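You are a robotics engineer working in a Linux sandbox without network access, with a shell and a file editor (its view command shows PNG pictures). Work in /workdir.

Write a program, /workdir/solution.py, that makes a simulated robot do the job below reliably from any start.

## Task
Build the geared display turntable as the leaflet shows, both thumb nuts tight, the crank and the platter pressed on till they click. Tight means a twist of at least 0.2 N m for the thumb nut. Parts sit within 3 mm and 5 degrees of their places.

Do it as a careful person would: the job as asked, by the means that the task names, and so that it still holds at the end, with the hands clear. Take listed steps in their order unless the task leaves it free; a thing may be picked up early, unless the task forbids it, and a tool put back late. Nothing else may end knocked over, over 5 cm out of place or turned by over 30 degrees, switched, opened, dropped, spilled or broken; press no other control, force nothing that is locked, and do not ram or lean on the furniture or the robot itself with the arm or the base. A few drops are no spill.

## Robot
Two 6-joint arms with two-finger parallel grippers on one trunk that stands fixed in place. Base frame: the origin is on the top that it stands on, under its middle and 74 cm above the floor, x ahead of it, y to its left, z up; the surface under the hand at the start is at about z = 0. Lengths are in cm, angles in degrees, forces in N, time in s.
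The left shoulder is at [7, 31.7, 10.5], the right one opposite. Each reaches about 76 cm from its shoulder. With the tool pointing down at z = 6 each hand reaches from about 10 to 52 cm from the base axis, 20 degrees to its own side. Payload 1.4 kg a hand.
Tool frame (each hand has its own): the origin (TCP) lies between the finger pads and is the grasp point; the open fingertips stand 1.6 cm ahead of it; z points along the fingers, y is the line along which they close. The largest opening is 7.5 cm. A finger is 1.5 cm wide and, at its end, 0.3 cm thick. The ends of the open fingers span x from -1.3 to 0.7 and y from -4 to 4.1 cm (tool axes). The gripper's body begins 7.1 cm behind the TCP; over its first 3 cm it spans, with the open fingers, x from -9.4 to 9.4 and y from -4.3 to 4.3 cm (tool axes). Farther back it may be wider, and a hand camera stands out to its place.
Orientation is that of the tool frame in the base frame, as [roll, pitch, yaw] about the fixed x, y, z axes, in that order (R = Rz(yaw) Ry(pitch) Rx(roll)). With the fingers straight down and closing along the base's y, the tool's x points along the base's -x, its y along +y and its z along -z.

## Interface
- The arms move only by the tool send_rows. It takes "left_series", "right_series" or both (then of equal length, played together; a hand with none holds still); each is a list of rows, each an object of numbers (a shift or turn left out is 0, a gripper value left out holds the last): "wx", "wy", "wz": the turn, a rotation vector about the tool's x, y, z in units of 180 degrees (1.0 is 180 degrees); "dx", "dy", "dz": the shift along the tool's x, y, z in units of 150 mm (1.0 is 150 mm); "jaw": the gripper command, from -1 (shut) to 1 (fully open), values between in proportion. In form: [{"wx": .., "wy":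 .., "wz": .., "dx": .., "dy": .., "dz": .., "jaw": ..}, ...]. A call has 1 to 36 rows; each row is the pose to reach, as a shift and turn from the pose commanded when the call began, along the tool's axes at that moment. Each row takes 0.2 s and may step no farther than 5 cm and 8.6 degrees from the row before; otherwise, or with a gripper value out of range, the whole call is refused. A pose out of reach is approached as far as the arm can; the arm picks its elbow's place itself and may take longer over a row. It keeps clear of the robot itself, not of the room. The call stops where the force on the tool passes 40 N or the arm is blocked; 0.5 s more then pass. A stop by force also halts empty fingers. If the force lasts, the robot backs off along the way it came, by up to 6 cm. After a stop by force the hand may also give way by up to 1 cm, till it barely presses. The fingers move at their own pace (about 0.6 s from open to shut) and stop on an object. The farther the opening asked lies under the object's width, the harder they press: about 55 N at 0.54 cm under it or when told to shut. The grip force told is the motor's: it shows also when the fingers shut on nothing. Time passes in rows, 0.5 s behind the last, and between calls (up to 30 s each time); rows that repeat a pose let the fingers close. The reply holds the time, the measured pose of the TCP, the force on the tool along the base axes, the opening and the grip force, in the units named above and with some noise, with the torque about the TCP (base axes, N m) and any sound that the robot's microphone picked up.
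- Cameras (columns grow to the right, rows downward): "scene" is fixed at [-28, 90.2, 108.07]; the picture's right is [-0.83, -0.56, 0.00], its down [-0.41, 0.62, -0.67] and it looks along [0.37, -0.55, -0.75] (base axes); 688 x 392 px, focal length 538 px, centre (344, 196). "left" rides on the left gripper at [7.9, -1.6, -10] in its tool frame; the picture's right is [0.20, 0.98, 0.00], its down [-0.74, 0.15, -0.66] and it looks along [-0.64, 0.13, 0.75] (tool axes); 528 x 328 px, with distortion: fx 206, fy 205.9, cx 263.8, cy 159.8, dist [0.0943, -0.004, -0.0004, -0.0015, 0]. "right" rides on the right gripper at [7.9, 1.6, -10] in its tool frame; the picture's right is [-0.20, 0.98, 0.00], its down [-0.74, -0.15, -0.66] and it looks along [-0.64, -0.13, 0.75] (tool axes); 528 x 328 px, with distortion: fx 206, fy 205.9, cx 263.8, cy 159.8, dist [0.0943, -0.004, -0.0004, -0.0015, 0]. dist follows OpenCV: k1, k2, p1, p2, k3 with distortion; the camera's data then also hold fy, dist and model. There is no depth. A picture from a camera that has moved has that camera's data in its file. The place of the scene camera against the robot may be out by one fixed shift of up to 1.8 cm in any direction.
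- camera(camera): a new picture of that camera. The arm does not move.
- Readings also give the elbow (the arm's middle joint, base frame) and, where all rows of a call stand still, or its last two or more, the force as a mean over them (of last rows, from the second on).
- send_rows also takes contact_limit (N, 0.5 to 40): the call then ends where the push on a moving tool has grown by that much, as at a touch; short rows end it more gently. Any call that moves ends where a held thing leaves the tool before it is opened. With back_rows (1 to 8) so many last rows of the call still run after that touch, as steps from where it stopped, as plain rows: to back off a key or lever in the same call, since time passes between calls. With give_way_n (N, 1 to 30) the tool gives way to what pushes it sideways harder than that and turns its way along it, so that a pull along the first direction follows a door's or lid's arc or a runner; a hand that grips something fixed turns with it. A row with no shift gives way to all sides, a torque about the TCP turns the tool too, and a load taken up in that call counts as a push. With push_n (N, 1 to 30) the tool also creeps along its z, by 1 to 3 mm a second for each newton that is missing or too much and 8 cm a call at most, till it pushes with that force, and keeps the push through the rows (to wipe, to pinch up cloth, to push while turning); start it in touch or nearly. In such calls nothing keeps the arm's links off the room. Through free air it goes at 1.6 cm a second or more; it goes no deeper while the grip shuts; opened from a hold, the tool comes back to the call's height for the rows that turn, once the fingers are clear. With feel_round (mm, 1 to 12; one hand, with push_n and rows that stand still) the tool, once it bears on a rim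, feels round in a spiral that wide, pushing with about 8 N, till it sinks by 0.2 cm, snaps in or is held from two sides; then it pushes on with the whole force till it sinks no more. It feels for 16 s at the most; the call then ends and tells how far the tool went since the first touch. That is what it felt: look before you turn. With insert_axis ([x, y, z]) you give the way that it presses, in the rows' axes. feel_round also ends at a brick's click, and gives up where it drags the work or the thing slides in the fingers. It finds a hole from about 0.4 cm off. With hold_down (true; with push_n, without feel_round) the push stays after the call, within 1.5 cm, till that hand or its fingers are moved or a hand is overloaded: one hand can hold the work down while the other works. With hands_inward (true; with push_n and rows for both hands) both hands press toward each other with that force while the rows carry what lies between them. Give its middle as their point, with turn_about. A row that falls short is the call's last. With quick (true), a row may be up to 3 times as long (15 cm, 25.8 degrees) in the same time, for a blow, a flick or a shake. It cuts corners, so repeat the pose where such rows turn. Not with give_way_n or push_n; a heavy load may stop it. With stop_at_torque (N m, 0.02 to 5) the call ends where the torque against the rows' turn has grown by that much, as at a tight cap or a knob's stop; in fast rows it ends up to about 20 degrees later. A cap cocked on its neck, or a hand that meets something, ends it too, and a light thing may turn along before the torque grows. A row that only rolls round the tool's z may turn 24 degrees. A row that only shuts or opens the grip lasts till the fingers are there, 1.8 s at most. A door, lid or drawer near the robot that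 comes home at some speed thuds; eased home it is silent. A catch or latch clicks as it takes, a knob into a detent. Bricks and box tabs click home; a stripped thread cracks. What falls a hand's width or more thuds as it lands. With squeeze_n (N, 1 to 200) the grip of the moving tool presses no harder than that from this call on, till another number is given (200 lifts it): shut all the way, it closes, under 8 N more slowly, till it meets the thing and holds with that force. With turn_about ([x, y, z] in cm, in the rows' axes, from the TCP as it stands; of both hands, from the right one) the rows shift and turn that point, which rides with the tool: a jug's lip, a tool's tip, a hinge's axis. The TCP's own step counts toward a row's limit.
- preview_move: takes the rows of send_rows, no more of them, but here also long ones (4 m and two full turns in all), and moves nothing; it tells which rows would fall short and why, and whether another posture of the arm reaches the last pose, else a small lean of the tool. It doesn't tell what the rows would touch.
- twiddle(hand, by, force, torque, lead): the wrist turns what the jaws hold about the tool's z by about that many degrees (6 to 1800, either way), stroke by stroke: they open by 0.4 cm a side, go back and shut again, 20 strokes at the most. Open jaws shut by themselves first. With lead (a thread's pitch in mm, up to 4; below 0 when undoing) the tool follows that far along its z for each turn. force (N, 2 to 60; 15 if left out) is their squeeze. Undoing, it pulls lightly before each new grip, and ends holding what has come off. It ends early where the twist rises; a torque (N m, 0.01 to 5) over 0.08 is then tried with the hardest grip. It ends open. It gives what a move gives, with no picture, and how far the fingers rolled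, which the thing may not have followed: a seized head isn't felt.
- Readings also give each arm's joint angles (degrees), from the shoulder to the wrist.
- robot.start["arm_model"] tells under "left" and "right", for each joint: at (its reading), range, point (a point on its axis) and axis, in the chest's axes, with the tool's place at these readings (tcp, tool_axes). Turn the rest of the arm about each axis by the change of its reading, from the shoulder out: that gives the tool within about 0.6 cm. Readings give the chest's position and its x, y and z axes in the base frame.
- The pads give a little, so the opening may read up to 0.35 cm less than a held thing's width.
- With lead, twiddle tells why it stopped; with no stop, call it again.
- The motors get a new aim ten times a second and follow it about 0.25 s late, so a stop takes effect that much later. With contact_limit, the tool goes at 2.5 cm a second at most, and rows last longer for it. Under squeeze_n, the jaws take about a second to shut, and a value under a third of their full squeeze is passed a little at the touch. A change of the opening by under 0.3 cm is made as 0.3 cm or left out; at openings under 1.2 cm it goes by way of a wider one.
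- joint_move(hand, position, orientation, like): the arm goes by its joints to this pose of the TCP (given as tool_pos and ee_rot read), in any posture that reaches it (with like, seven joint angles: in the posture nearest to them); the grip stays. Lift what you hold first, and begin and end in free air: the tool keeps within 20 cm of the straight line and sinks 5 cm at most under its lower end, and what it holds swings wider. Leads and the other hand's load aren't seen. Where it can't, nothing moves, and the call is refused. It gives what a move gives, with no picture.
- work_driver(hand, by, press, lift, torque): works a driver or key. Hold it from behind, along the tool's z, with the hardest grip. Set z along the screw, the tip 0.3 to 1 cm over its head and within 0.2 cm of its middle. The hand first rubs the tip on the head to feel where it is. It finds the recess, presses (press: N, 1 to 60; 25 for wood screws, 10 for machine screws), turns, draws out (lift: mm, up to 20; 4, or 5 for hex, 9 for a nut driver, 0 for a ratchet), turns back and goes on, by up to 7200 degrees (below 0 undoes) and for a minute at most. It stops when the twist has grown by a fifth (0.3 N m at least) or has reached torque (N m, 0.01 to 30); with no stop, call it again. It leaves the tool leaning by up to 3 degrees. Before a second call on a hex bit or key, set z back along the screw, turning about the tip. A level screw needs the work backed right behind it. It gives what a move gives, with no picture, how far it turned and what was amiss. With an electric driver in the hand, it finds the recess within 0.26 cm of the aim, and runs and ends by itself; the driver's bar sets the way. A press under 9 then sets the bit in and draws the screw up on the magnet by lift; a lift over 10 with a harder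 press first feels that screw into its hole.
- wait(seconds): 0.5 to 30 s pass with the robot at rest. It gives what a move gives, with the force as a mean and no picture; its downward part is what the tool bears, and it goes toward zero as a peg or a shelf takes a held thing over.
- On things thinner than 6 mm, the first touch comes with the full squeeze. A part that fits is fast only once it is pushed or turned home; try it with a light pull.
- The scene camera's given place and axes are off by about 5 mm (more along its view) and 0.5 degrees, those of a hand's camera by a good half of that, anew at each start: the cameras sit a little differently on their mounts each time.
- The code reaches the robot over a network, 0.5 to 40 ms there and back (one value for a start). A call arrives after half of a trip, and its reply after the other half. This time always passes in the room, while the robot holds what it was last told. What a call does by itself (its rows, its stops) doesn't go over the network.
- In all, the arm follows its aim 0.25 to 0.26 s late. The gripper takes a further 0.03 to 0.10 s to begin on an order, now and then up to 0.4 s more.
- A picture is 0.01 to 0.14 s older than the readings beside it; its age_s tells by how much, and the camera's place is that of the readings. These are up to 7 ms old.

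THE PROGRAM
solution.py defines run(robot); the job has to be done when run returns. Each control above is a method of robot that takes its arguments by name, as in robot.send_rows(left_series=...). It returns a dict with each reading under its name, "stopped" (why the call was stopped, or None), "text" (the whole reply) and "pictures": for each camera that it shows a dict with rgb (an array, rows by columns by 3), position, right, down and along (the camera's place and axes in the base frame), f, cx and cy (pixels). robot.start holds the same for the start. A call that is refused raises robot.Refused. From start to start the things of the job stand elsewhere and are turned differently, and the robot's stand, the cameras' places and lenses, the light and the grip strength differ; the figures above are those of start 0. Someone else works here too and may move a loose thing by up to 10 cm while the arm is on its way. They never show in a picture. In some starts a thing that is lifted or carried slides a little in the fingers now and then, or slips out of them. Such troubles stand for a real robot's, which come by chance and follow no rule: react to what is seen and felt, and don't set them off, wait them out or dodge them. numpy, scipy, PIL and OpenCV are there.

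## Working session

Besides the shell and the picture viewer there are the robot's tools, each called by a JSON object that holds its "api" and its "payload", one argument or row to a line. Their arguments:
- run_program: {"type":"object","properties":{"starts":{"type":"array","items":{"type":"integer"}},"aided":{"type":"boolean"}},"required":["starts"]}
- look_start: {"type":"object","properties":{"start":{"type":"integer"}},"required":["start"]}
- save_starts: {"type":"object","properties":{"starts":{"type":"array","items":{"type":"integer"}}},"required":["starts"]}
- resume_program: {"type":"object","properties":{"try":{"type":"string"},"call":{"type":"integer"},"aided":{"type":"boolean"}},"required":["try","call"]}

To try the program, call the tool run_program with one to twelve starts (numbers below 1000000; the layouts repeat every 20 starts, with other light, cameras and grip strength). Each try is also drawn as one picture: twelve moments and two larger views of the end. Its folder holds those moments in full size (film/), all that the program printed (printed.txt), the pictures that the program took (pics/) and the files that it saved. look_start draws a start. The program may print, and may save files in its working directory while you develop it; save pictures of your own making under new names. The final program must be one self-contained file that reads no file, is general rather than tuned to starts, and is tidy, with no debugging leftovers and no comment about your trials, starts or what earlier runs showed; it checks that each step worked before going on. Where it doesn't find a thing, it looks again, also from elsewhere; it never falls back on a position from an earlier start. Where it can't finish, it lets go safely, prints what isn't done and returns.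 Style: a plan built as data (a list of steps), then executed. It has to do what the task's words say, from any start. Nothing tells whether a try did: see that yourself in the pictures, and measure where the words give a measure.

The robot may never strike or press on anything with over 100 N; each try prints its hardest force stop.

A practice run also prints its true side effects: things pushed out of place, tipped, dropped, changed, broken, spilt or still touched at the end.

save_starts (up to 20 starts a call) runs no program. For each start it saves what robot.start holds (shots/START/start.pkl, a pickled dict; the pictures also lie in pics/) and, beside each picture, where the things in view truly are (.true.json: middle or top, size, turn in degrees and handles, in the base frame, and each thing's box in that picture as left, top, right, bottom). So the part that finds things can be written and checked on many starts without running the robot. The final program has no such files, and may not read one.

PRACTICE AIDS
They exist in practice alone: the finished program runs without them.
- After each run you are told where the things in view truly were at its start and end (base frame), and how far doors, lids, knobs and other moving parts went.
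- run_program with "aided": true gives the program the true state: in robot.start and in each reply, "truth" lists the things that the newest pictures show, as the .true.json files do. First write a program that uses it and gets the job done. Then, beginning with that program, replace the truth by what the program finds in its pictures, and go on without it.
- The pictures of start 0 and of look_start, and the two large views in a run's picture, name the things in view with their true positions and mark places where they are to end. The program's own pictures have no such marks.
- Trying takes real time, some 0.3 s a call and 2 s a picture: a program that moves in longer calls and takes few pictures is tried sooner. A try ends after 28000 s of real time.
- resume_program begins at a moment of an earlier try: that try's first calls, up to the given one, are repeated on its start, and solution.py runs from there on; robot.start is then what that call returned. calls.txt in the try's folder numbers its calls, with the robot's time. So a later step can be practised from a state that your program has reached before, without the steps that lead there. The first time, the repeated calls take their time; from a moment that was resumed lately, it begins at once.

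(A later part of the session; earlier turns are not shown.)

```bash
cd /workdir; ls; wc -l src/*.py; ps aux | grep t43 | head; tail -3 v/t43.log; cat build.py; cat src/a_geom.py src/b_solids.py
```

```text
__pycache__
build.py
core.py
dev.py
e1.py
e2.py
ed.py
exp1.py
ml.py
old
pics
rp.py
runs
rv.py
shots
solution.py
src
start0
t14.py
t16.py
t20.py
t21.py
t22.py
t23.py
t24.py
t25.py
t27.py
t28.py
t29.py
t30.py
t31.py
t32.py
t33.py
t34.py
t35.py
t36.py
t37.py
t38.py
t39.py
t40.py
t41.py
t42.py
t43.py
t44.py
t45.py
tl.py
v
    89 src/a_geom.py
   202 src/b_solids.py
   298 src/c_view.py
   229 src/d_arm.py
   137 src/e_kit.py
   192 src/f_belief.py
   144 src/g_motion.py
   340 src/h_seeing.py
   298 src/i_handling.py
   218 src/j_plan.py
  2147 total
agent     5962  0.0  0.0   4320  2644 ?        S    10:38   0:00 grep t43
import glob,sys
def source(): return ''.join(open(f).read() for f in sorted(glob.glob('/workdir/src/*.py')))
if __name__=='__main__':
    open('/workdir/core.py','w').write(source())
import copy
import itertools
import re
from collections import namedtuple

import cv2
import numpy as np
from scipy.linalg import block_diag
from scipy.spatial import ConvexHull
from scipy.spatial.transform import Rotation

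# ---------------------------------------------------------------- poses (4 x 4 matrices, cm)

UP = np.array([0.0, 0.0, 1.0])
DEG = np.pi / 180


def pose(position=(0, 0, 0), rotation=None):
    T = np.eye(4)
    T[:3, 3] = position
    if rotation is not None:
        T[:3, :3] = rotation
    return T


def turn(vector):
    return cv2.Rodrigues(np.asarray(vector, float))[0]


def turn_vector(R):
    return Rotation.from_matrix(R).as_rotvec()


def yawed(degrees):
    return turn(UP * degrees * DEG)


def inverse(T):
    return pose(-T[:3, :3].T @ T[:3, 3], T[:3, :3].T)


def apply(T, points):
    return np.asarray(points, float) @ T[:3, :3].T + T[:3, 3]


def nudged(T, twist):
    """T shifted by twist[:3] and turned about its own origin by twist[3:], in the outer axes."""
    return pose(T[:3, 3] + twist[:3], turn(twist[3:]) @ T[:3, :3])


def gap(A, B):
    """The twist that nudges B onto A."""
    return np.r_[A[:3, 3] - B[:3, 3], turn_vector(A[:3, :3] @ B[:3, :3].T)]


def shifted(T, shift):
    return pose(T[:3, 3] + shift, T[:3, :3])


def spun(T, centre, degrees):
    """T turned about the vertical through centre."""
    return pose(centre, yawed(degrees)) @ pose(-centre) @ T


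def norm(v):
    return np.linalg.norm(v, axis=-1)


def unit(v):
    v = np.asarray(v, float)
    return v / (norm(v)[..., None] + 1e-12)


def bearing(v):
    return np.arctan2(v[1], v[0]) / DEG


def wrapped(angle, period=360.0):
    return (angle + period / 2) % period - period / 2


def lean(T):
    """Degrees between T's z and the vertical."""
    return np.arccos(np.clip(T[2, 2], -1, 1)) / DEG


def true_rotation(M):
    u, _, vt = np.linalg.svd(M)
    return u @ vt


# ---------------------------------------------------------------- solids

PAINTS = {  # usual colour, and by how much the light may change it
    'wood': (215, 185, 135, 0), 'plate': (70, 72, 75, 0), 'flank': (95, 85, 65, 0), 'tray': (160, 167, 175, 0),
    'red': (200, 42, 42, 0), 'dark red': (140, 28, 28, 0), 'blue': (40, 95, 205, 0), 'dark blue': (25, 62, 145, 0),
    'yellow': (228, 178, 32, 0), 'dark yellow': (150, 112, 12, 0), 'brass': (150, 108, 30, 0),
    'black': (40, 40, 40, 0), 'soot': (62, 62, 62, 30), 'white': (200, 198, 190, 150), 'knob': (200, 198, 190, 150),
    'hole': (12, 10, 8, 0), 'finger': (66, 64, 60, 0), 'rack': (130, 134, 140, 90),
    'steel': (125, 120, 112, 105), 'sheet': (150, 150, 150, 170), 'bright': (215, 215, 218, 150), 'unknown': (128, 128, 128, 500),
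    'dark brass': (80, 60, 16, 100),
}
PAINT = {name: k for k, name in enumerate(PAINTS)}
COLOUR, DOUBT = np.hsplit(np.array(list(PAINTS.values()), float), [3])


def tint(rgb):
    """Colour with the brightness taken out."""
    return 700 * (rgb + 10) / (rgb.sum(-1, keepdims=True) + 30)


class Cylinder:
    """Upright cylinder; trust weighs its top rim, flanks and bottom rim as edges to look for."""

    def __init__(self, radius, z0, z1, paint, at=(0, 0), top=None, trust=(1, 1, 1), count=None):
        self.radius, self.z0, self.z1, self.at = radius, z0, z1, np.array(at, float)
        self.paint, self.top, self.trust = PAINT[paint], PAINT[top or paint], trust
        self.count = count or (int(np.clip(radius * 32, 16, 72)), int((z1 - z0) / 0.17))

    def outline(self, eye):
        around, along = self.count
        a = np.arange(around) * 2 * np.pi / around
        ring = self.at + self.radius * np.c_[np.cos(a), np.sin(a)]
        tangent = np.c_[-np.sin(a), np.cos(a), np.zeros(around)]
        to_eye = eye[:2] - self.at
        half = np.arccos(min(1.0, self.radius / max(norm(to_eye), 1e-6)))
        heights = self.z0 + (self.z1 - self.z0) * (np.arange(along) + 0.5) / max(along, 1)
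        pieces = [(np.c_[ring, np.full(around, self.z1)], tangent, self.trust[0]),
                  (np.c_[ring, np.full(around, self.z0)], tangent, self.trust[2])]
        for side in (-1, 1):
            b = bearing(to_eye) * DEG + side * half
            foot = self.at + self.radius * np.array([np.cos(b), np.sin(b)])
            pieces.append((np.c_[np.tile(foot, (along, 1)), heights], np.tile(UP, (along, 1)), self.trust[1]))
        return [piece for piece in pieces if piece[2] and len(piece[0])]

    def hit(self, eye, rays):
        o = eye[:2] - self.at
        a = rays[:, 0] ** 2 + rays[:, 1] ** 2 + 1e-12
        b = rays[:, :2] @ o
        root = b * b - a * (o @ o - self.radius ** 2)
        half = np.sqrt(np.maximum(root, 0))
        dz = np.where(abs(rays[:, 2]) < 1e-9, 1e-9, rays[:, 2])
        t0, t1 = (self.z0 - eye[2]) / dz, (self.z1 - eye[2]) / dz
        wall, cap = (-b - half) / a, np.minimum(t0, t1)
        enter = np.maximum(wall, cap)
        inside = (root > 0) & (enter > 0) & (enter <= np.minimum((-b + half) / a, np.maximum(t0, t1)))
        return np.where(inside, enter, np.inf), np.where(cap > wall, self.top, self.paint)

    def distance(self, points):
        out = np.stack([norm(points[:, :2] - self.at) - self.radius,
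                        np.maximum(points[:, 2] - self.z1, self.z0 - points[:, 2])], -1)
        return norm(np.maximum(out, 0)) + np.minimum(out.max(-1), 0)

    def corners(self):
        a = np.arange(12) * np.pi / 6
        ring = self.at + self.radius * np.c_[np.cos(a), np.sin(a)]
        return np.vstack([np.c_[ring, np.full(12, z)] for z in (self.z0, self.z1)])


class Wheel(Cylinder):
    """Toothed wheel; widths are a tooth's at its tip and root, phase is the first tooth's place in pitches."""

    def __init__(self, teeth, radius, root, widths, z0, z1, paint, top, phase=0.0, trust=(1, 0.5)):
        super().__init__(radius, z0, z1, paint, top=top)
        self.pitch, self.radii = 2 * np.pi / teeth, (radius, root)
        self.halves = (widths[0] / 2 / radius, widths[1] / 2 / root)
        self.first = phase * self.pitch
        middles = self.first + np.arange(teeth) * self.pitch
        self.pieces = []
        for z, weight in zip((z1, z0), trust):
            for side in (-1, 1):
                tip, foot = (np.c_[r * np.cos(middles + side * a), r * np.sin(middles + side * a), np.full(teeth, z)]
                             for r, a in zip(self.radii, self.halves))
                self.pieces += [(tip + (foot - tip) * share, unit(foot - tip), weight) for share in (0.25, 0.55)]

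    def toothless(self, trust):
        disc = Cylinder(np.mean(self.radii), self.z0, self.z1, 'unknown', trust=(trust,) * 3)
        disc.paint, disc.top = self.paint, self.top
        return disc

    def outline(self, eye):
        return self.pieces

    def hit(self, eye, rays):
        enter, _ = super().hit(eye, rays)
        depth, paint = np.full(len(rays), np.inf), np.full(len(rays), self.paint)
        near = np.flatnonzero(np.isfinite(enter))
        t = enter[near, None] + np.linspace(1e-4, 1.3, 16)
        p = eye + rays[near, None] * t[..., None]
        angle = abs(wrapped(np.arctan2(p[..., 1], p[..., 0]) - self.first, self.pitch))
        inside = (norm(p[..., :2]) < np.interp(angle, self.halves, self.radii)) & (p[..., 2] >= self.z0)
        first, rows = inside.argmax(1), np.arange(len(near))
        depth[near] = np.where(inside.any(1), t[rows, first], np.inf)
        paint[near[p[rows, first, 2] > self.z1 - 1e-3]] = self.top
        return depth, paint


class Hull:
    """Convex solid; edges lists (from, to, trust) of the corners to look for."""

    def __init__(self, points, paint, top=None, edges=(), step=0.4):
        self.points, self.making = np.array(points, float), (paint, top, edges, step)
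        self.planes = np.unique(ConvexHull(self.points).equations.round(6), axis=0)
        self.paints = np.where(self.planes[:, 2] > 0.99, PAINT[top or paint], PAINT[paint])
        self.pieces = []
        for i, j, trust in edges:
            a, b = self.points[i], self.points[j]
            n = max(1, int(norm(b - a) / step + 0.37))
            if trust:
                self.pieces.append((a + np.outer((np.arange(n) + 0.5) / n, b - a),
                                    np.tile(unit(b - a), (n, 1)), trust))

    def outline(self, eye):
        return self.pieces

    def hit(self, eye, rays):
        slope = rays @ self.planes[:, :3].T
        slope[abs(slope) < 1e-9] = 1e-9
        t = -(self.planes[:, :3] @ eye + self.planes[:, 3]) / slope
        entering = np.where(slope < 0, t, -np.inf)
        enter, leave = entering.max(1), np.where(slope > 0, t, np.inf).min(1)
        return np.where((enter > 0) & (enter <= leave), enter, np.inf), self.paints[entering.argmax(1)]

    def moved(self, shift):
        return Hull(self.points + shift, *self.making)

    def distance(self, points):
        return (points @ self.planes[:, :3].T + self.planes[:, 3]).max(1)

    def corners(self):
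        return self.points


def prism(polygon, z0, z1, paint, top=None, trust=(1, 1), step=0.4):
    n = len(polygon)
    points = [(x, y, z) for z in (z1, z0) for x, y in polygon]
    edges = [(k * n + i, k * n + (i + 1) % n, trust[k]) for k in (0, 1) for i in range(n)]
    return Hull(points, paint, top, edges, step)


def block(x, y, z, paint, **more):
    return prism([(x[0], y[0]), (x[1], y[0]), (x[1], y[1]), (x[0], y[1])], z[0], z[1], paint, **more)


def bore(radius, z, at=(0, 0), trust=1):
    return Cylinder(radius, z, z + 0.004, 'hole', at, trust=(trust, 0, 0))


class Body:
    """Solids that move together; by_tint if its edges are to be sought by hue alone."""

    def __init__(self, name, solids, T=None, by_tint=False):
        self.name, self.solids, self.by_tint = name, solids, by_tint
        self.T = np.eye(4) if T is None else T
        corners = np.vstack([s.corners() for s in solids])
        self.middle = (corners.min(0) + corners.max(0)) / 2
        self.reach = norm(corners - self.middle).max() * 1.05

    def at(self, T, name=None):
        other = copy.copy(self)
        other.T, other.name = T, name or self.name
        return other

    def distance(self, points):
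        own = apply(inverse(self.T), points)
        return np.min([s.distance(own) for s in self.solids], 0)

    def outline(self, eye):
        """Edge points and tangents (own frame) seen from eye (outer frame), with their trust."""
        eye = apply(inverse(self.T), eye)
        pieces = [piece for s in self.solids for piece in s.outline(eye)] + [(np.zeros((0, 3)),) * 2 + (0,)]
        return (np.vstack([p[0] for p in pieces]), np.vstack([p[1] for p in pieces]),
                np.concatenate([np.full(len(p[0]), float(p[2])) for p in pieces]))


def cast(bodies, eye, rays):
    """Distance, paint and body number of what each unit ray from eye meets first."""
    depth = np.full(len(rays), np.inf)
    paint = np.where(rays[:, 2] < -0.2, PAINT['wood'], PAINT['unknown'])
    owner = np.full(len(rays), -1)
    for k, body in enumerate(bodies):
        to_middle = apply(body.T, body.middle) - eye
        near = np.flatnonzero(to_middle @ to_middle - (rays @ to_middle) ** 2 < body.reach ** 2)
        if not len(near):
            continue
        own_eye, own_rays = apply(inverse(body.T), eye), rays[near] @ body.T[:3, :3]
        for solid in body.solids:
            t, p = solid.hit(own_eye, own_rays)
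            first = t < depth[near]
            depth[near[first]], paint[near[first]], owner[near[first]] = t[first], p[first], k
    return depth, paint, owner
```

```bash
cd /workdir; cat src/c_view.py src/d_arm.py
```

```text
# ---------------------------------------------------------------- pictures and fitting

class View:
    """A picture with its lens and the camera's pose T (x right, y down, z along)."""

    def __init__(self, picture):
        self.raw = np.asarray(picture['rgb'], np.float32)
        self.balance(np.ones(3))
        self.size = np.array(self.rgb.shape[1::-1])
        self.f = np.array([picture['f'], picture.get('fy', picture['f'])], float)
        self.c = np.array([picture['cx'], picture['cy']], float)
        self.dist = np.array(picture.get('dist', np.zeros(5)), float)
        axes = np.array([picture[k] for k in ('right', 'down', 'along')], float).T
        self.told = pose(picture['position'], true_rotation(axes))
        self.T = self.told
        self.riding, self.passing = [], []

    @property
    def hands(self):
        """What hides the table: the bodies that ride with the camera, and the other hand."""
        return [body.at(self.T @ body.T) for body in self.riding] + self.passing

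    def balance(self, gains):
        """Takes the colour cast out; what is burnt out stays white."""
        burnt = np.clip((self.raw.min(-1, keepdims=True) - 225) / 25, 0, 1)
        self.rgb = (self.raw * (gains + (1 - gains) * burnt)).astype(np.float32)
        self.images, self.slopes = (self.rgb, tint(self.rgb)), {}

    def shows(self, points, around=()):
        """Which points are in the picture and hidden neither by a hand nor by these bodies."""
        seen = self.sees(points)
        way = points[seen] - self.eye
        seen[seen] = cast(self.hands + list(around), self.eye, unit(way))[0] > norm(way) - 0.15
        return seen

    @property
    def eye(self):
        return self.T[:3, 3]

    def project(self, points):
        p = (np.asarray(points, float) - self.eye) @ self.T[:3, :3]
        z = np.maximum(p[..., 2], 1e-3)
        x, y = np.clip(p[..., 0] / z, -2.5, 2.5), np.clip(p[..., 1] / z, -2.5, 2.5)
        k1, k2, p1, p2, k3 = self.dist
        r = x * x + y * y
        s = 1 + r * (k1 + r * (k2 + r * k3))
        return np.stack([x * s + 2 * p1 * x * y + p2 * (r + 2 * x * x),
                         y * s + p1 * (r + 2 * y * y) + 2 * p2 * x * y], -1) * self.f + self.c

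    def rays(self, pixels):
        K = np.array([[self.f[0], 0, self.c[0]], [0, self.f[1], self.c[1]], [0, 0, 1]])
        flat = cv2.undistortPoints(np.asarray(pixels, float).reshape(-1, 1, 2), K, self.dist)[:, 0]
        return unit(np.c_[flat, np.ones(len(flat))]) @ self.T[:3, :3].T

    def on_plane(self, pixels, z):
        rays = self.rays(pixels)
        return self.eye + rays * ((z - self.eye[2]) / np.minimum(rays[:, 2], -0.02))[:, None]

    def within(self, pixels, margin=3):
        return ((pixels >= margin) & (pixels <= self.size - 1 - margin)).all(-1)

    def sees(self, points, margin=3):
        return self.within(self.project(points), margin) & ((points - self.eye) @ self.T[:3, 2] > 2)

    def flow(self, points, pivot):
        """How the pixels of these points move with a twist about pivot: n x 2 x 6."""
        here = self.project(points)
        by_shift = np.stack([(self.project(points + d) - here) / 0.01 for d in np.eye(3) * 0.01], -1)
        return np.concatenate([by_shift, np.cross((points - pivot)[:, None], by_shift)], -1)

    def slope(self, blur, by_tint):
        """Colour gradients of the blurred picture, scaled so that a step reads its height."""
        if (blur, by_tint) not in self.slopes:
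            soft = cv2.GaussianBlur(self.images[by_tint], (0, 0), blur)
            gain = 2.5 * np.hypot(blur, 1.0) / 8
            self.slopes[blur, by_tint] = [cv2.Sobel(soft, cv2.CV_32F, *d, scale=gain) for d in ((1, 0), (0, 1))]
        return self.slopes[blur, by_tint]


def sample(image, pixels, how=cv2.INTER_LINEAR):
    flat = np.asarray(pixels, np.float32).reshape(-1, 2)
    rows = -(-len(flat) // 1024)
    grid = np.zeros((rows * 1024, 2), np.float32)
    grid[:len(flat)] = flat
    out = cv2.remap(image, grid.reshape(rows, 1024, 2), None, how, borderMode=cv2.BORDER_REPLICATE)
    return out.reshape(rows * 1024, -1)[:len(flat)].reshape(pixels.shape[:-1] + image.shape[2:])


def edge_strength(step, expected):
    """0 to 1: how well colour steps pass for edges with the expected change (zeros if any will do)."""
    size = norm(step)
    agree = np.einsum('...k,...k', step, expected) / (size + 1e-6)
    gate = np.where(expected.any(-1), np.clip((agree - 0.15) / 0.55, 0, 1), 0.8)
    return gate * size ** 2 / (size ** 2 + 22.0 ** 2)


class Edges:
    """The edges of a body that a view should show, given the other bodies around it."""

    def __init__(self, view, body, around, slack=2.0):
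        self.view, self.body = view, body
        points, tangents, trust = body.outline(view.eye)
        world = apply(body.T, points)
        keep = view.sees(world, 4)
        self.points, self.tangents, self.trust, self.index = points, tangents, trust, np.arange(len(points))
        self.expected = np.zeros((len(points), 3))
        self.keep(keep)
        if len(self):
            self.label(around, slack)

    def __len__(self):
        return len(self.points)

    def keep(self, which):
        for name in ('points', 'tangents', 'trust', 'expected', 'index'):
            setattr(self, name, getattr(self, name)[which])

    def label(self, around, slack):
        view, n = self.view, len(self)
        pixels, normals = self.lines()
        to_point = apply(self.body.T, self.points) - view.eye
        rays = np.vstack([unit(to_point)] + [view.rays(pixels + normals * d) for d in (-1.3, 1.3, -slack, slack)])
        bodies = [self.body] + [b for b in around if b.name != self.body.name]
        depth, paint, owner = (a.reshape(5, n) for a in cast(bodies, view.eye, rays))
        distance = norm(to_point)
        covered = ((owner[1:] > 0) & (depth[1:] < distance - 0.9)).any(0)
        colour = tint(COLOUR) if self.body.by_tint else COLOUR
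        change = colour[paint[2]] - colour[paint[1]]
        self.expected = unit(change) * (norm(change)[:, None] > DOUBT[paint[1]] + DOUBT[paint[2]])
        self.keep((depth[0] > distance - 0.12) & ~covered & (paint[1] != paint[2]))

    def lines(self):
        world = apply(self.body.T, self.points)
        pixels = self.view.project(world)
        along = unit(self.view.project(world + self.tangents @ self.body.T[:3, :3].T * 0.01) - pixels)
        return pixels, along[:, ::-1] * (1, -1)

    def match(self, spread):
        """Pixels, normals, offsets to the likeliest edges nearby, and the strengths of those."""
        pixels, normals = self.lines()
        reach = int(min(2.5 * spread + 1, 14) * 2)
        t = np.arange(-reach - 3, reach + 4) / 2
        line = pixels[:, None] + normals[:, None] * t[:, None]
        along = (normals[:, ::-1] * (1, -1))[:, None]
        image = self.view.images[self.body.by_tint]
        profile = sum(sample(image, line + along * d, cv2.INTER_CUBIC) for d in (-0.8, 0, 0.8)) / 3
        step = (profile[:, 4:] + profile[:, 3:-1] - profile[:, 1:-3] - profile[:, :-4]) * 0.8
        size, t = norm(step), t[3:-3]
        before, here, after = size[:, :-2], size[:, 1:-1], size[:, 2:]
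        strength = edge_strength(step[:, 1:-1], self.expected[:, None]) * ((here >= before) & (here > after))
        offset = t + 0.25 * np.clip((after - before) / np.maximum(2 * here - before - after, 1e-6), -1, 1)
        best = (strength * here ** 0.3 * np.exp(-0.5 * (offset / (1.5 * spread)) ** 2)).argmax(1)
        rows = np.arange(len(self))
        return pixels, normals, offset[rows, best], strength[rows, best] * self.view.within(pixels)

    def support(self):
        """The trusted edge points that lie on an edge of the picture, and all trusted ones."""
        if not len(self):
            return 0.0, 0.0
        _, _, offset, strength = self.match(0.8)
        return float((self.trust * np.minimum(1, 1.6 * strength) * np.exp(-0.5 * (offset / 0.9) ** 2)).sum()), \
            float(self.trust.sum())


Fit = namedtuple('Fit', 'T found share certainty slip')


def carried(lever):
    """Turns a twist about a pivot into the same motion's twist about the point that lever leads to."""
    carry = np.eye(6)
    carry[:3, 3:] = np.cross(np.eye(3), lever).T
    return carry


def spread_of(shift, degrees, axes=np.eye(3), lever=(0, 0, 0)):
    """Square root of a twist's covariance, from the deviations along and about axes through a pivot.

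    lever leads from the pivot to the origin of the pose that the twist nudges.
    """
    deviations = np.r_[np.broadcast_to(shift, 3), np.broadcast_to(degrees, 3) * DEG]
    return carried(lever) @ np.kron(np.eye(2), axes) @ np.diag(deviations)


class Fitter:
    """Moves one pose, a camera's or a body's, until the model's edges lie on the pictures' edges.

    With a body, the views are taken as they are and the body moves; without one, the single view
    moves against the marks. root is the prior's spread, as spread_of gives it. slip is the spread
    of a twist by which the first view may see the body elsewhere than the others do.
    """

    def __init__(self, views, around, root, body=None, marks=(), slip=None):
        self.views, self.around, self.root, self.body = views, around, root, body
        self.marks = [[body] if body else marks] * len(views)
        self.mover, self.sign = (body, 1) if body else (views[0], -1)
        self.mean = self.mover.T
        self.twin, self.slip = copy.copy(self.mover), np.zeros((6, 6))
        if slip is not None:
            self.marks[0], self.slip = [self.twin], slip

    def place(self, T, slipped=np.zeros(6)):
        self.mover.T, self.twin.T = T, nudged(T, self.slip @ slipped)

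    def edges(self, slack=2.0):
        found = [Edges(v, m, self.around + v.hands, slack) for v, marks in zip(self.views, self.marks) for m in marks]
        return [e for e in found if len(e)]

    def flow(self, e):
        return self.sign * e.view.flow(apply(e.body.T, e.points), self.mover.T[:3, 3])

    def whitened(self):
        return np.linalg.solve(self.root, gap(self.mover.T, self.mean))

    def guesses(self, count):
        """The likeliest poses within the prior, by random search on ever sharper pictures."""
        edges = self.edges()
        total = sum(len(e) for e in edges)
        if total < 8:
            return [self.mover.T]
        random = np.random.default_rng(0)
        for e in edges:
            e.keep(random.random(len(e)) < max(170 / total, 12 / len(e)))
        terms = [(e, *e.lines(), (self.flow(e) @ self.root).astype(np.float32)) for e in edges if len(e)]
        flows = np.vstack([t[3] for t in terms])
        size, axes = np.linalg.eigh(np.einsum('nij,nik->jk', flows, flows) / len(flows))
        size = np.sqrt(np.maximum(size, 1e-9))
        trust = sum(e.trust.sum() for e in edges)

        def score(x, blur):
            total = 0
            for e, pixels, normals, flow in terms:
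                at = pixels + (x.astype(np.float32) @ flow.reshape(-1, 6).T).reshape(len(x), -1, 2)
                gx, gy = (sample(g, at) for g in e.view.slope(blur, e.body.by_tint))
                step = gx * normals[:, :1].astype(np.float32) + gy * normals[:, 1:].astype(np.float32)
                total = total + (edge_strength(step * 0.6, e.expected.astype(np.float32))
                                 * e.view.within(at, 0)) @ e.trust
            return total / trust - 0.004 * (x ** 2).sum(1)

        def leaders(x, value, apart, count):
            chosen = []
            for k in np.argsort(-value)[:300]:
                if all(norm(((x[k] - c) @ axes) * size) > apart for c in chosen):
                    chosen.append(x[k])
                    if len(chosen) == count:
                        break
            return np.array(chosen)

        x = random.normal(size=(int(np.clip(60 * np.prod(np.maximum(size / 2.5, 1)), 200, 2500)), 6)) * 1.15
        x[0] = 0
        blurs = [b for b in (5.0, 3.5, 2.2) if b < size.max() * 0.6] + [1.4, 1.4]
        for blur in blurs:
            best = leaders(x, score(x, blur), blur * 1.2, 10)
            steps = (random.normal(size=(len(best), 40, 6)) * np.minimum(0.55 * blur / size, 0.5)) @ axes.T
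            steps[:, 0] = 0
            x = (best[:, None] + steps).reshape(-1, 6)
        return [nudged(self.mover.T, self.root @ x) for x in leaders(x, score(x, 1.4), 2.5, count)]

    def refine(self, spreads):
        normal, slipped = np.eye(12), np.zeros(6)
        for k, spread in enumerate(spreads):
            if k % 3 == 0:
                edges = self.edges(max(2.0, spread))
            if not edges:
                break
            rows, misses, weights = [], [], []
            for e in edges:
                _, normals, offset, strength = e.match(spread)
                rows.append(np.einsum('ni,nij->nj', normals, self.flow(e)) @ np.c_[self.root, self.slip * (e.body is self.twin)])
                misses.append(offset)
                weights.append(strength * e.trust)
            J, miss, weight = np.vstack(rows), np.concatenate(misses), np.concatenate(weights)
            x, step = np.r_[self.whitened(), slipped], np.zeros(12)
            for _ in range(4):
                w = weight / (1 + ((miss - J @ step) / spread) ** 2) ** 2 / (0.6 + spread) ** 2
                normal = J.T @ (J * w[:, None]) + np.eye(12)
                step = np.linalg.solve(normal, J.T @ (w * miss) - x)
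            slipped = slipped + step[6:]
            self.place(nudged(self.mover.T, self.root @ step[:6]), slipped)
        found, total = np.sum([e.support() for e in self.edges()] + [(0, 1e-6)], 0)
        whiten = np.linalg.inv(self.root)
        fit = Fit(self.mover.T, found, found / total, whiten.T @ (normal[:6, :6] - np.eye(6)) @ whiten, self.slip @ slipped)
        return found * (0.5 + fit.share) - 0.5 * (self.whitened() ** 2).sum() - 0.5 * slipped @ slipped, fit

    def run(self, tries=3, enough=2.0):
        """The best fit. Unless a share of enough is reached from where the pose stands, coarse guesses are tried too."""
        def attempt(T):
            self.place(T)
            return self.refine((2.5, 1.8, 1.2, 0.9, 0.7, 0.7))

        fits = [attempt(self.mean)]
        if tries and fits[0][1].share < enough:
            self.place(self.mean)
            fits += [attempt(T) for T in self.guesses(tries)]
        best = max(fits, key=lambda f: f[0])[1]
        self.place(best.T)
        return best


# ---------------------------------------------------------------- arms

JOINTS = [0, 1, 3, 4, 5, 6]
DOWN = np.diag([-1.0, 1.0, -1.0])
STIFFNESS = np.array([80, 80, 80, 10, 10, 10.0])       # N m per radian
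FRICTION = np.array([0.45, 1.05, 1.0, 0.8, 0.8, 0.85])  # degrees by which a moving joint trails
SCATTER = np.array([0.07, 0.18, 0.2, 0.12, 0.07, 0.12])  # degrees by which a joint's landing varies
WOBBLE = 2.5 * np.array([1, 1, -1, 1, 1, 1])
SHOULDER = 1
FULL_OPENING = 7.5


class Trouble(Exception):
    """A step did not go as it should."""


class Chain:
    """Kinematics of one arm, in joint readings (degrees)."""

    def __init__(self, model, chest):
        self.zero = np.array(model['at'])[JOINTS]
        self.range = np.array(model['range'])[JOINTS]
        self.points = apply(chest, np.array(model['point'])[JOINTS])
        self.axes = unit(np.array(model['axis'])[JOINTS]) @ chest[:3, :3].T
        self.home = chest @ pose(model['tcp'], true_rotation(np.array(model['tool_axes']).T))

    def links(self, q):
        """Tool pose, and each joint's point and axis."""
        R, t, points, axes = np.eye(3), np.zeros(3), np.zeros((6, 3)), np.zeros((6, 3))
        for k, angle in enumerate((q - self.zero) * DEG):
            points[k], axes[k] = R @ self.points[k] + t, R @ self.axes[k]
            R = R @ turn(self.axes[k] * angle)
            t = points[k] - R @ self.points[k]
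        return pose(t, R) @ self.home, points, axes

    def tool(self, q):
        return self.links(q)[0]

    def jacobian(self, q, point=(0, 0, 0)):
        """Tool pose, and the twist of a point of the tool per degree of each joint."""
        T, points, axes = self.links(q)
        return T, np.c_[np.cross(axes, apply(T, point) - points), axes].T * DEG

    def solve(self, T, q):
        q = np.array(q, float)
        for _ in range(30):
            here, J = self.jacobian(q)
            miss = gap(T, here)
            if abs(miss).max() < 2e-5:
                return q
            step = np.linalg.lstsq(J, miss, rcond=1e-6)[0]
            q += step * min(1, 25 / abs(step).max())
        return None

    def room(self, q):
        """Degrees left to the nearest joint limit."""
        return min((q - self.range[:, 0]).min(), (self.range[:, 1] - q).min())


class Arm:
    """Drives one arm by its joint readings, leading each joint by the angle that friction costs."""

    def __init__(self, link, side):
        start = link.reading
        self.link, self.side = link, side
        self.chain = Chain(start['arm_model'][side], pose(start['chest position'], np.array(start['chest axes']).T))
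        self.shoulder = self.chain.points[0]
        self.q = self.chain.zero
        self.read()
        self.command = self.chain.tool(self.q)
        self.aim, self.astray = self.q.copy(), False
        self.trail = np.array([-FRICTION, FRICTION])
        link.arms.append(self)

    def __getitem__(self, name):
        return self.link.reading[self.side + '_' + name]

    def read(self):
        told = pose(self['tool_pos'], Rotation.from_euler('xyz', self['ee_rot'], degrees=True).as_matrix())
        angles = np.array(self['joint angles'])[JOINTS]
        T, J = self.chain.jacobian(angles)
        weight = np.r_[[1 / 0.015] * 3, [1 / (0.05 * DEG)] * 3][:, None]
        self.q = angles + np.linalg.lstsq(np.vstack([J * weight, np.eye(6) / 0.05]),
                                          np.r_[gap(told, T) * weight[:, 0], np.zeros(6)], rcond=None)[0]
        self.width = self['grip_width']

    def find_aim(self):
        """Rows count from an aim that a stop leaves unknown; a wobble in free air tells it, as friction evens out."""
        middle, leads = np.clip(self.q, self.chain.range[:, 0] + 4, self.chain.range[:, 1] - 4), []
        for way in (1, -1, 1, -1, 1):
            self.must(self.send([middle + way * WOBBLE] * 2))
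            leads.append(self.aim - self.q)
        self.aim = self.aim - np.mean(leads[1:], 0)
        self.command, self.astray = self.chain.tool(self.aim), False
        self.trail = np.array([-FRICTION, FRICTION])

    def halted(self, aim=None):
        self.aim = self.q.copy() if aim is None else aim
        self.command, self.astray = self.chain.tool(self.aim), True

    def send(self, aims, opening=None, **options):
        """Plays joint aims as rows; returns why the robot stopped, or None."""
        path, last = [], self.aim
        for q in aims:
            q = np.clip(q, self.chain.range[:, 0] + 0.3, self.chain.range[:, 1] - 0.3)
            step = gap(self.chain.tool(q), self.chain.tool(last))
            n = int(max(norm(step[:3]) / 4.5, norm(step[3:]) / DEG / 7.8)) + 1
            path += [last + (q - last) * k / n for k in range(1, n + 1)]
            last = q
        for first in range(0, len(path), 36):
            chunk, rows = path[first:first + 36], []
            for q in chunk:
                step = inverse(self.command) @ self.chain.tool(q)
                numbers = np.r_[step[:3, 3] / 15, turn_vector(step[:3, :3]) / np.pi]
                rows.append(dict(zip(('dx', 'dy', 'dz', 'wx', 'wy', 'wz'), numbers.tolist())))
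                if opening is not None:
                    rows[-1]['jaw'] = float(np.clip(2 * opening / FULL_OPENING - 1, -1, 1))
            reply = self.link.call('send_rows', **{self.side + '_series': rows}, **options)
            short = re.search(r'out of reach.*?row (\d+)', reply['text'])
            if reply['stopped'] or short:
                self.halted(None if reply['stopped'] else ([self.aim] + chunk)[min(int(short[1]) - 1, len(chunk))])
                return reply['stopped'] or 'out of reach'
            self.command, self.aim = self.chain.tool(chunk[-1]), chunk[-1]
        return None

    def must(self, stopped):
        if stopped:
            raise Trouble('the %s hand was stopped: %s' % (self.side, stopped))

    def slack(self):
        """The aim at which no joint is pulled either way."""
        return self.q + self.trail.mean(0)

    def follow(self, path, rest=2, learn=True, extra=0.0, **options):
        """Moves the joints along a path of readings; extra is added to the aims, as for a push."""
        start, last, aims = self.q.copy(), self.q.copy(), []
        pull = np.zeros(6)
        for q in path:
            pull = np.clip(pull + (q - last) / 0.04, -1, 1)
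            aims.append(q + self.trail.mean(0) + pull * np.diff(self.trail, axis=0)[0] / 2)
            last = q
        aims = list(np.array(aims) + extra)
        stopped = self.send(aims + aims[-1:] * rest, **options)
        if learn and not stopped and not self.astray:
            for j in np.flatnonzero((abs(pull) > 0.99) & (abs(self.q - start) > 0.5)):
                way = int(pull[j] > 0)
                known = pull[j] * (0.65 * self.trail[way, j] + 0.35 * (self.aim[j] - self.q[j]))
                self.trail[way, j] = pull[j] * np.clip(known, 0.2 * FRICTION[j], 2.0 * FRICTION[j])
        return stopped

    def correction(self, goal, point, tolerance):
        """The joint steps that best bring a point of the tool to where it is at the joint goal, and the miss.

        What a swing of the shoulder would mend counts as height. Each joint that moves lands a little off,
        so only those move that are worth it.
        """
        J = self.chain.jacobian(self.q, point)[1]
        J[:2] -= np.outer(J[:2, SHOULDER] / J[2, SHOULDER], J[2])
        J /= tolerance[:, None]
        miss = J @ (goal - self.q)
        best, least = np.zeros(6), np.inf
        for count in range(1, 7):
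            for chosen in map(list, itertools.combinations(range(6), count)):
                part = J[:, chosen]
                step = np.linalg.solve(part.T @ part + 0.3 * np.eye(count), part.T @ miss)
                cost = ((miss - part @ step) ** 2).sum() + ((part * SCATTER[chosen]) ** 2).sum() + 0.3 * step @ step
                if cost < least and abs(step).min() > 0.04:
                    best, least = np.zeros(6), cost
                    best[chosen] = step
        return best, norm(miss)

    def settle(self, goal, point=(0, 0, 0), across=0.04, height=0.15, spin=3.0, tries=12):
        """Nudges the joints until a point of the tool is that near to its goal; a joint that sticks is led farther."""
        tolerance, boost = np.array([across, across, height, 1.0 * DEG, 1.0 * DEG, spin * DEG]), np.zeros(6)
        for attempt in range(tries):
            step, miss = self.correction(goal, point, tolerance)
            if miss < 1.1 + 0.7 * attempt / tries or not step.any():
                break
            before = self.q
            boost *= boost * step >= 0
            self.must(self.follow([self.q + step], rest=1, learn=False, extra=boost * (step != 0)))
            gained = (self.q - before) * np.sign(step)
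            boost = np.where(gained < 0.5 * abs(step), boost + 0.13 * np.sign(step), boost * (step == 0))

    def bear_down(self, point, depth, force, done=lambda: False):
        """Lowers a point of the tool by the shoulder alone, which keeps it on a known arc.

        Tells whether it sank by depth before the push reached force.
        """
        def height():
            return apply(self.chain.tool(self.q), point)[2]

        goal, rest, wanted = height() - depth, self.slack(), self.q[SHOULDER]
        per_newton = self.push_aim(-UP, point)
        lever = -self.chain.jacobian(self.q, point)[1][2, SHOULDER]
        while height() > goal and not done():
            push = (wanted - self.q[SHOULDER]) / per_newton[SHOULDER]
            if push > force:
                return False
            wanted = max(wanted, self.q[SHOULDER]) + np.clip(height() - goal + 0.1, 0.2, 0.35) / lever
            aim = rest + per_newton * max(0.0, push - 1)
            aim[SHOULDER] = wanted + self.trail[1, SHOULDER]
            self.must(self.send([(self.aim + aim) / 2, aim]))
        return True

    def push_aim(self, force, point=(0, 0, 0), torque=(0, 0, 0), q=None):
        """How far the aims must lie beyond the joints for a force (N) at a point of the tool, and a torque (N m)."""
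        J = self.chain.jacobian(self.q if q is None else q, point)[1] / DEG
        return J.T @ np.r_[np.asarray(force) / 100, torque] / STIFFNESS / DEG


class Link:
    """The robot with its latest readings, and the number of clicks that it has heard."""

    clicks = 0

    def __init__(self, robot):
        self.robot, self.reading, self.arms = robot, dict(robot.start), []

    def call(self, name, **arguments):
        reply = getattr(self.robot, name)(**arguments)
        self.clicks += bool(re.search('snap|click', str(reply.get('heard'))))
        if 'clock' in reply:
            self.reading.update(reply)
            for arm in self.arms:
                arm.read()
        return reply
```

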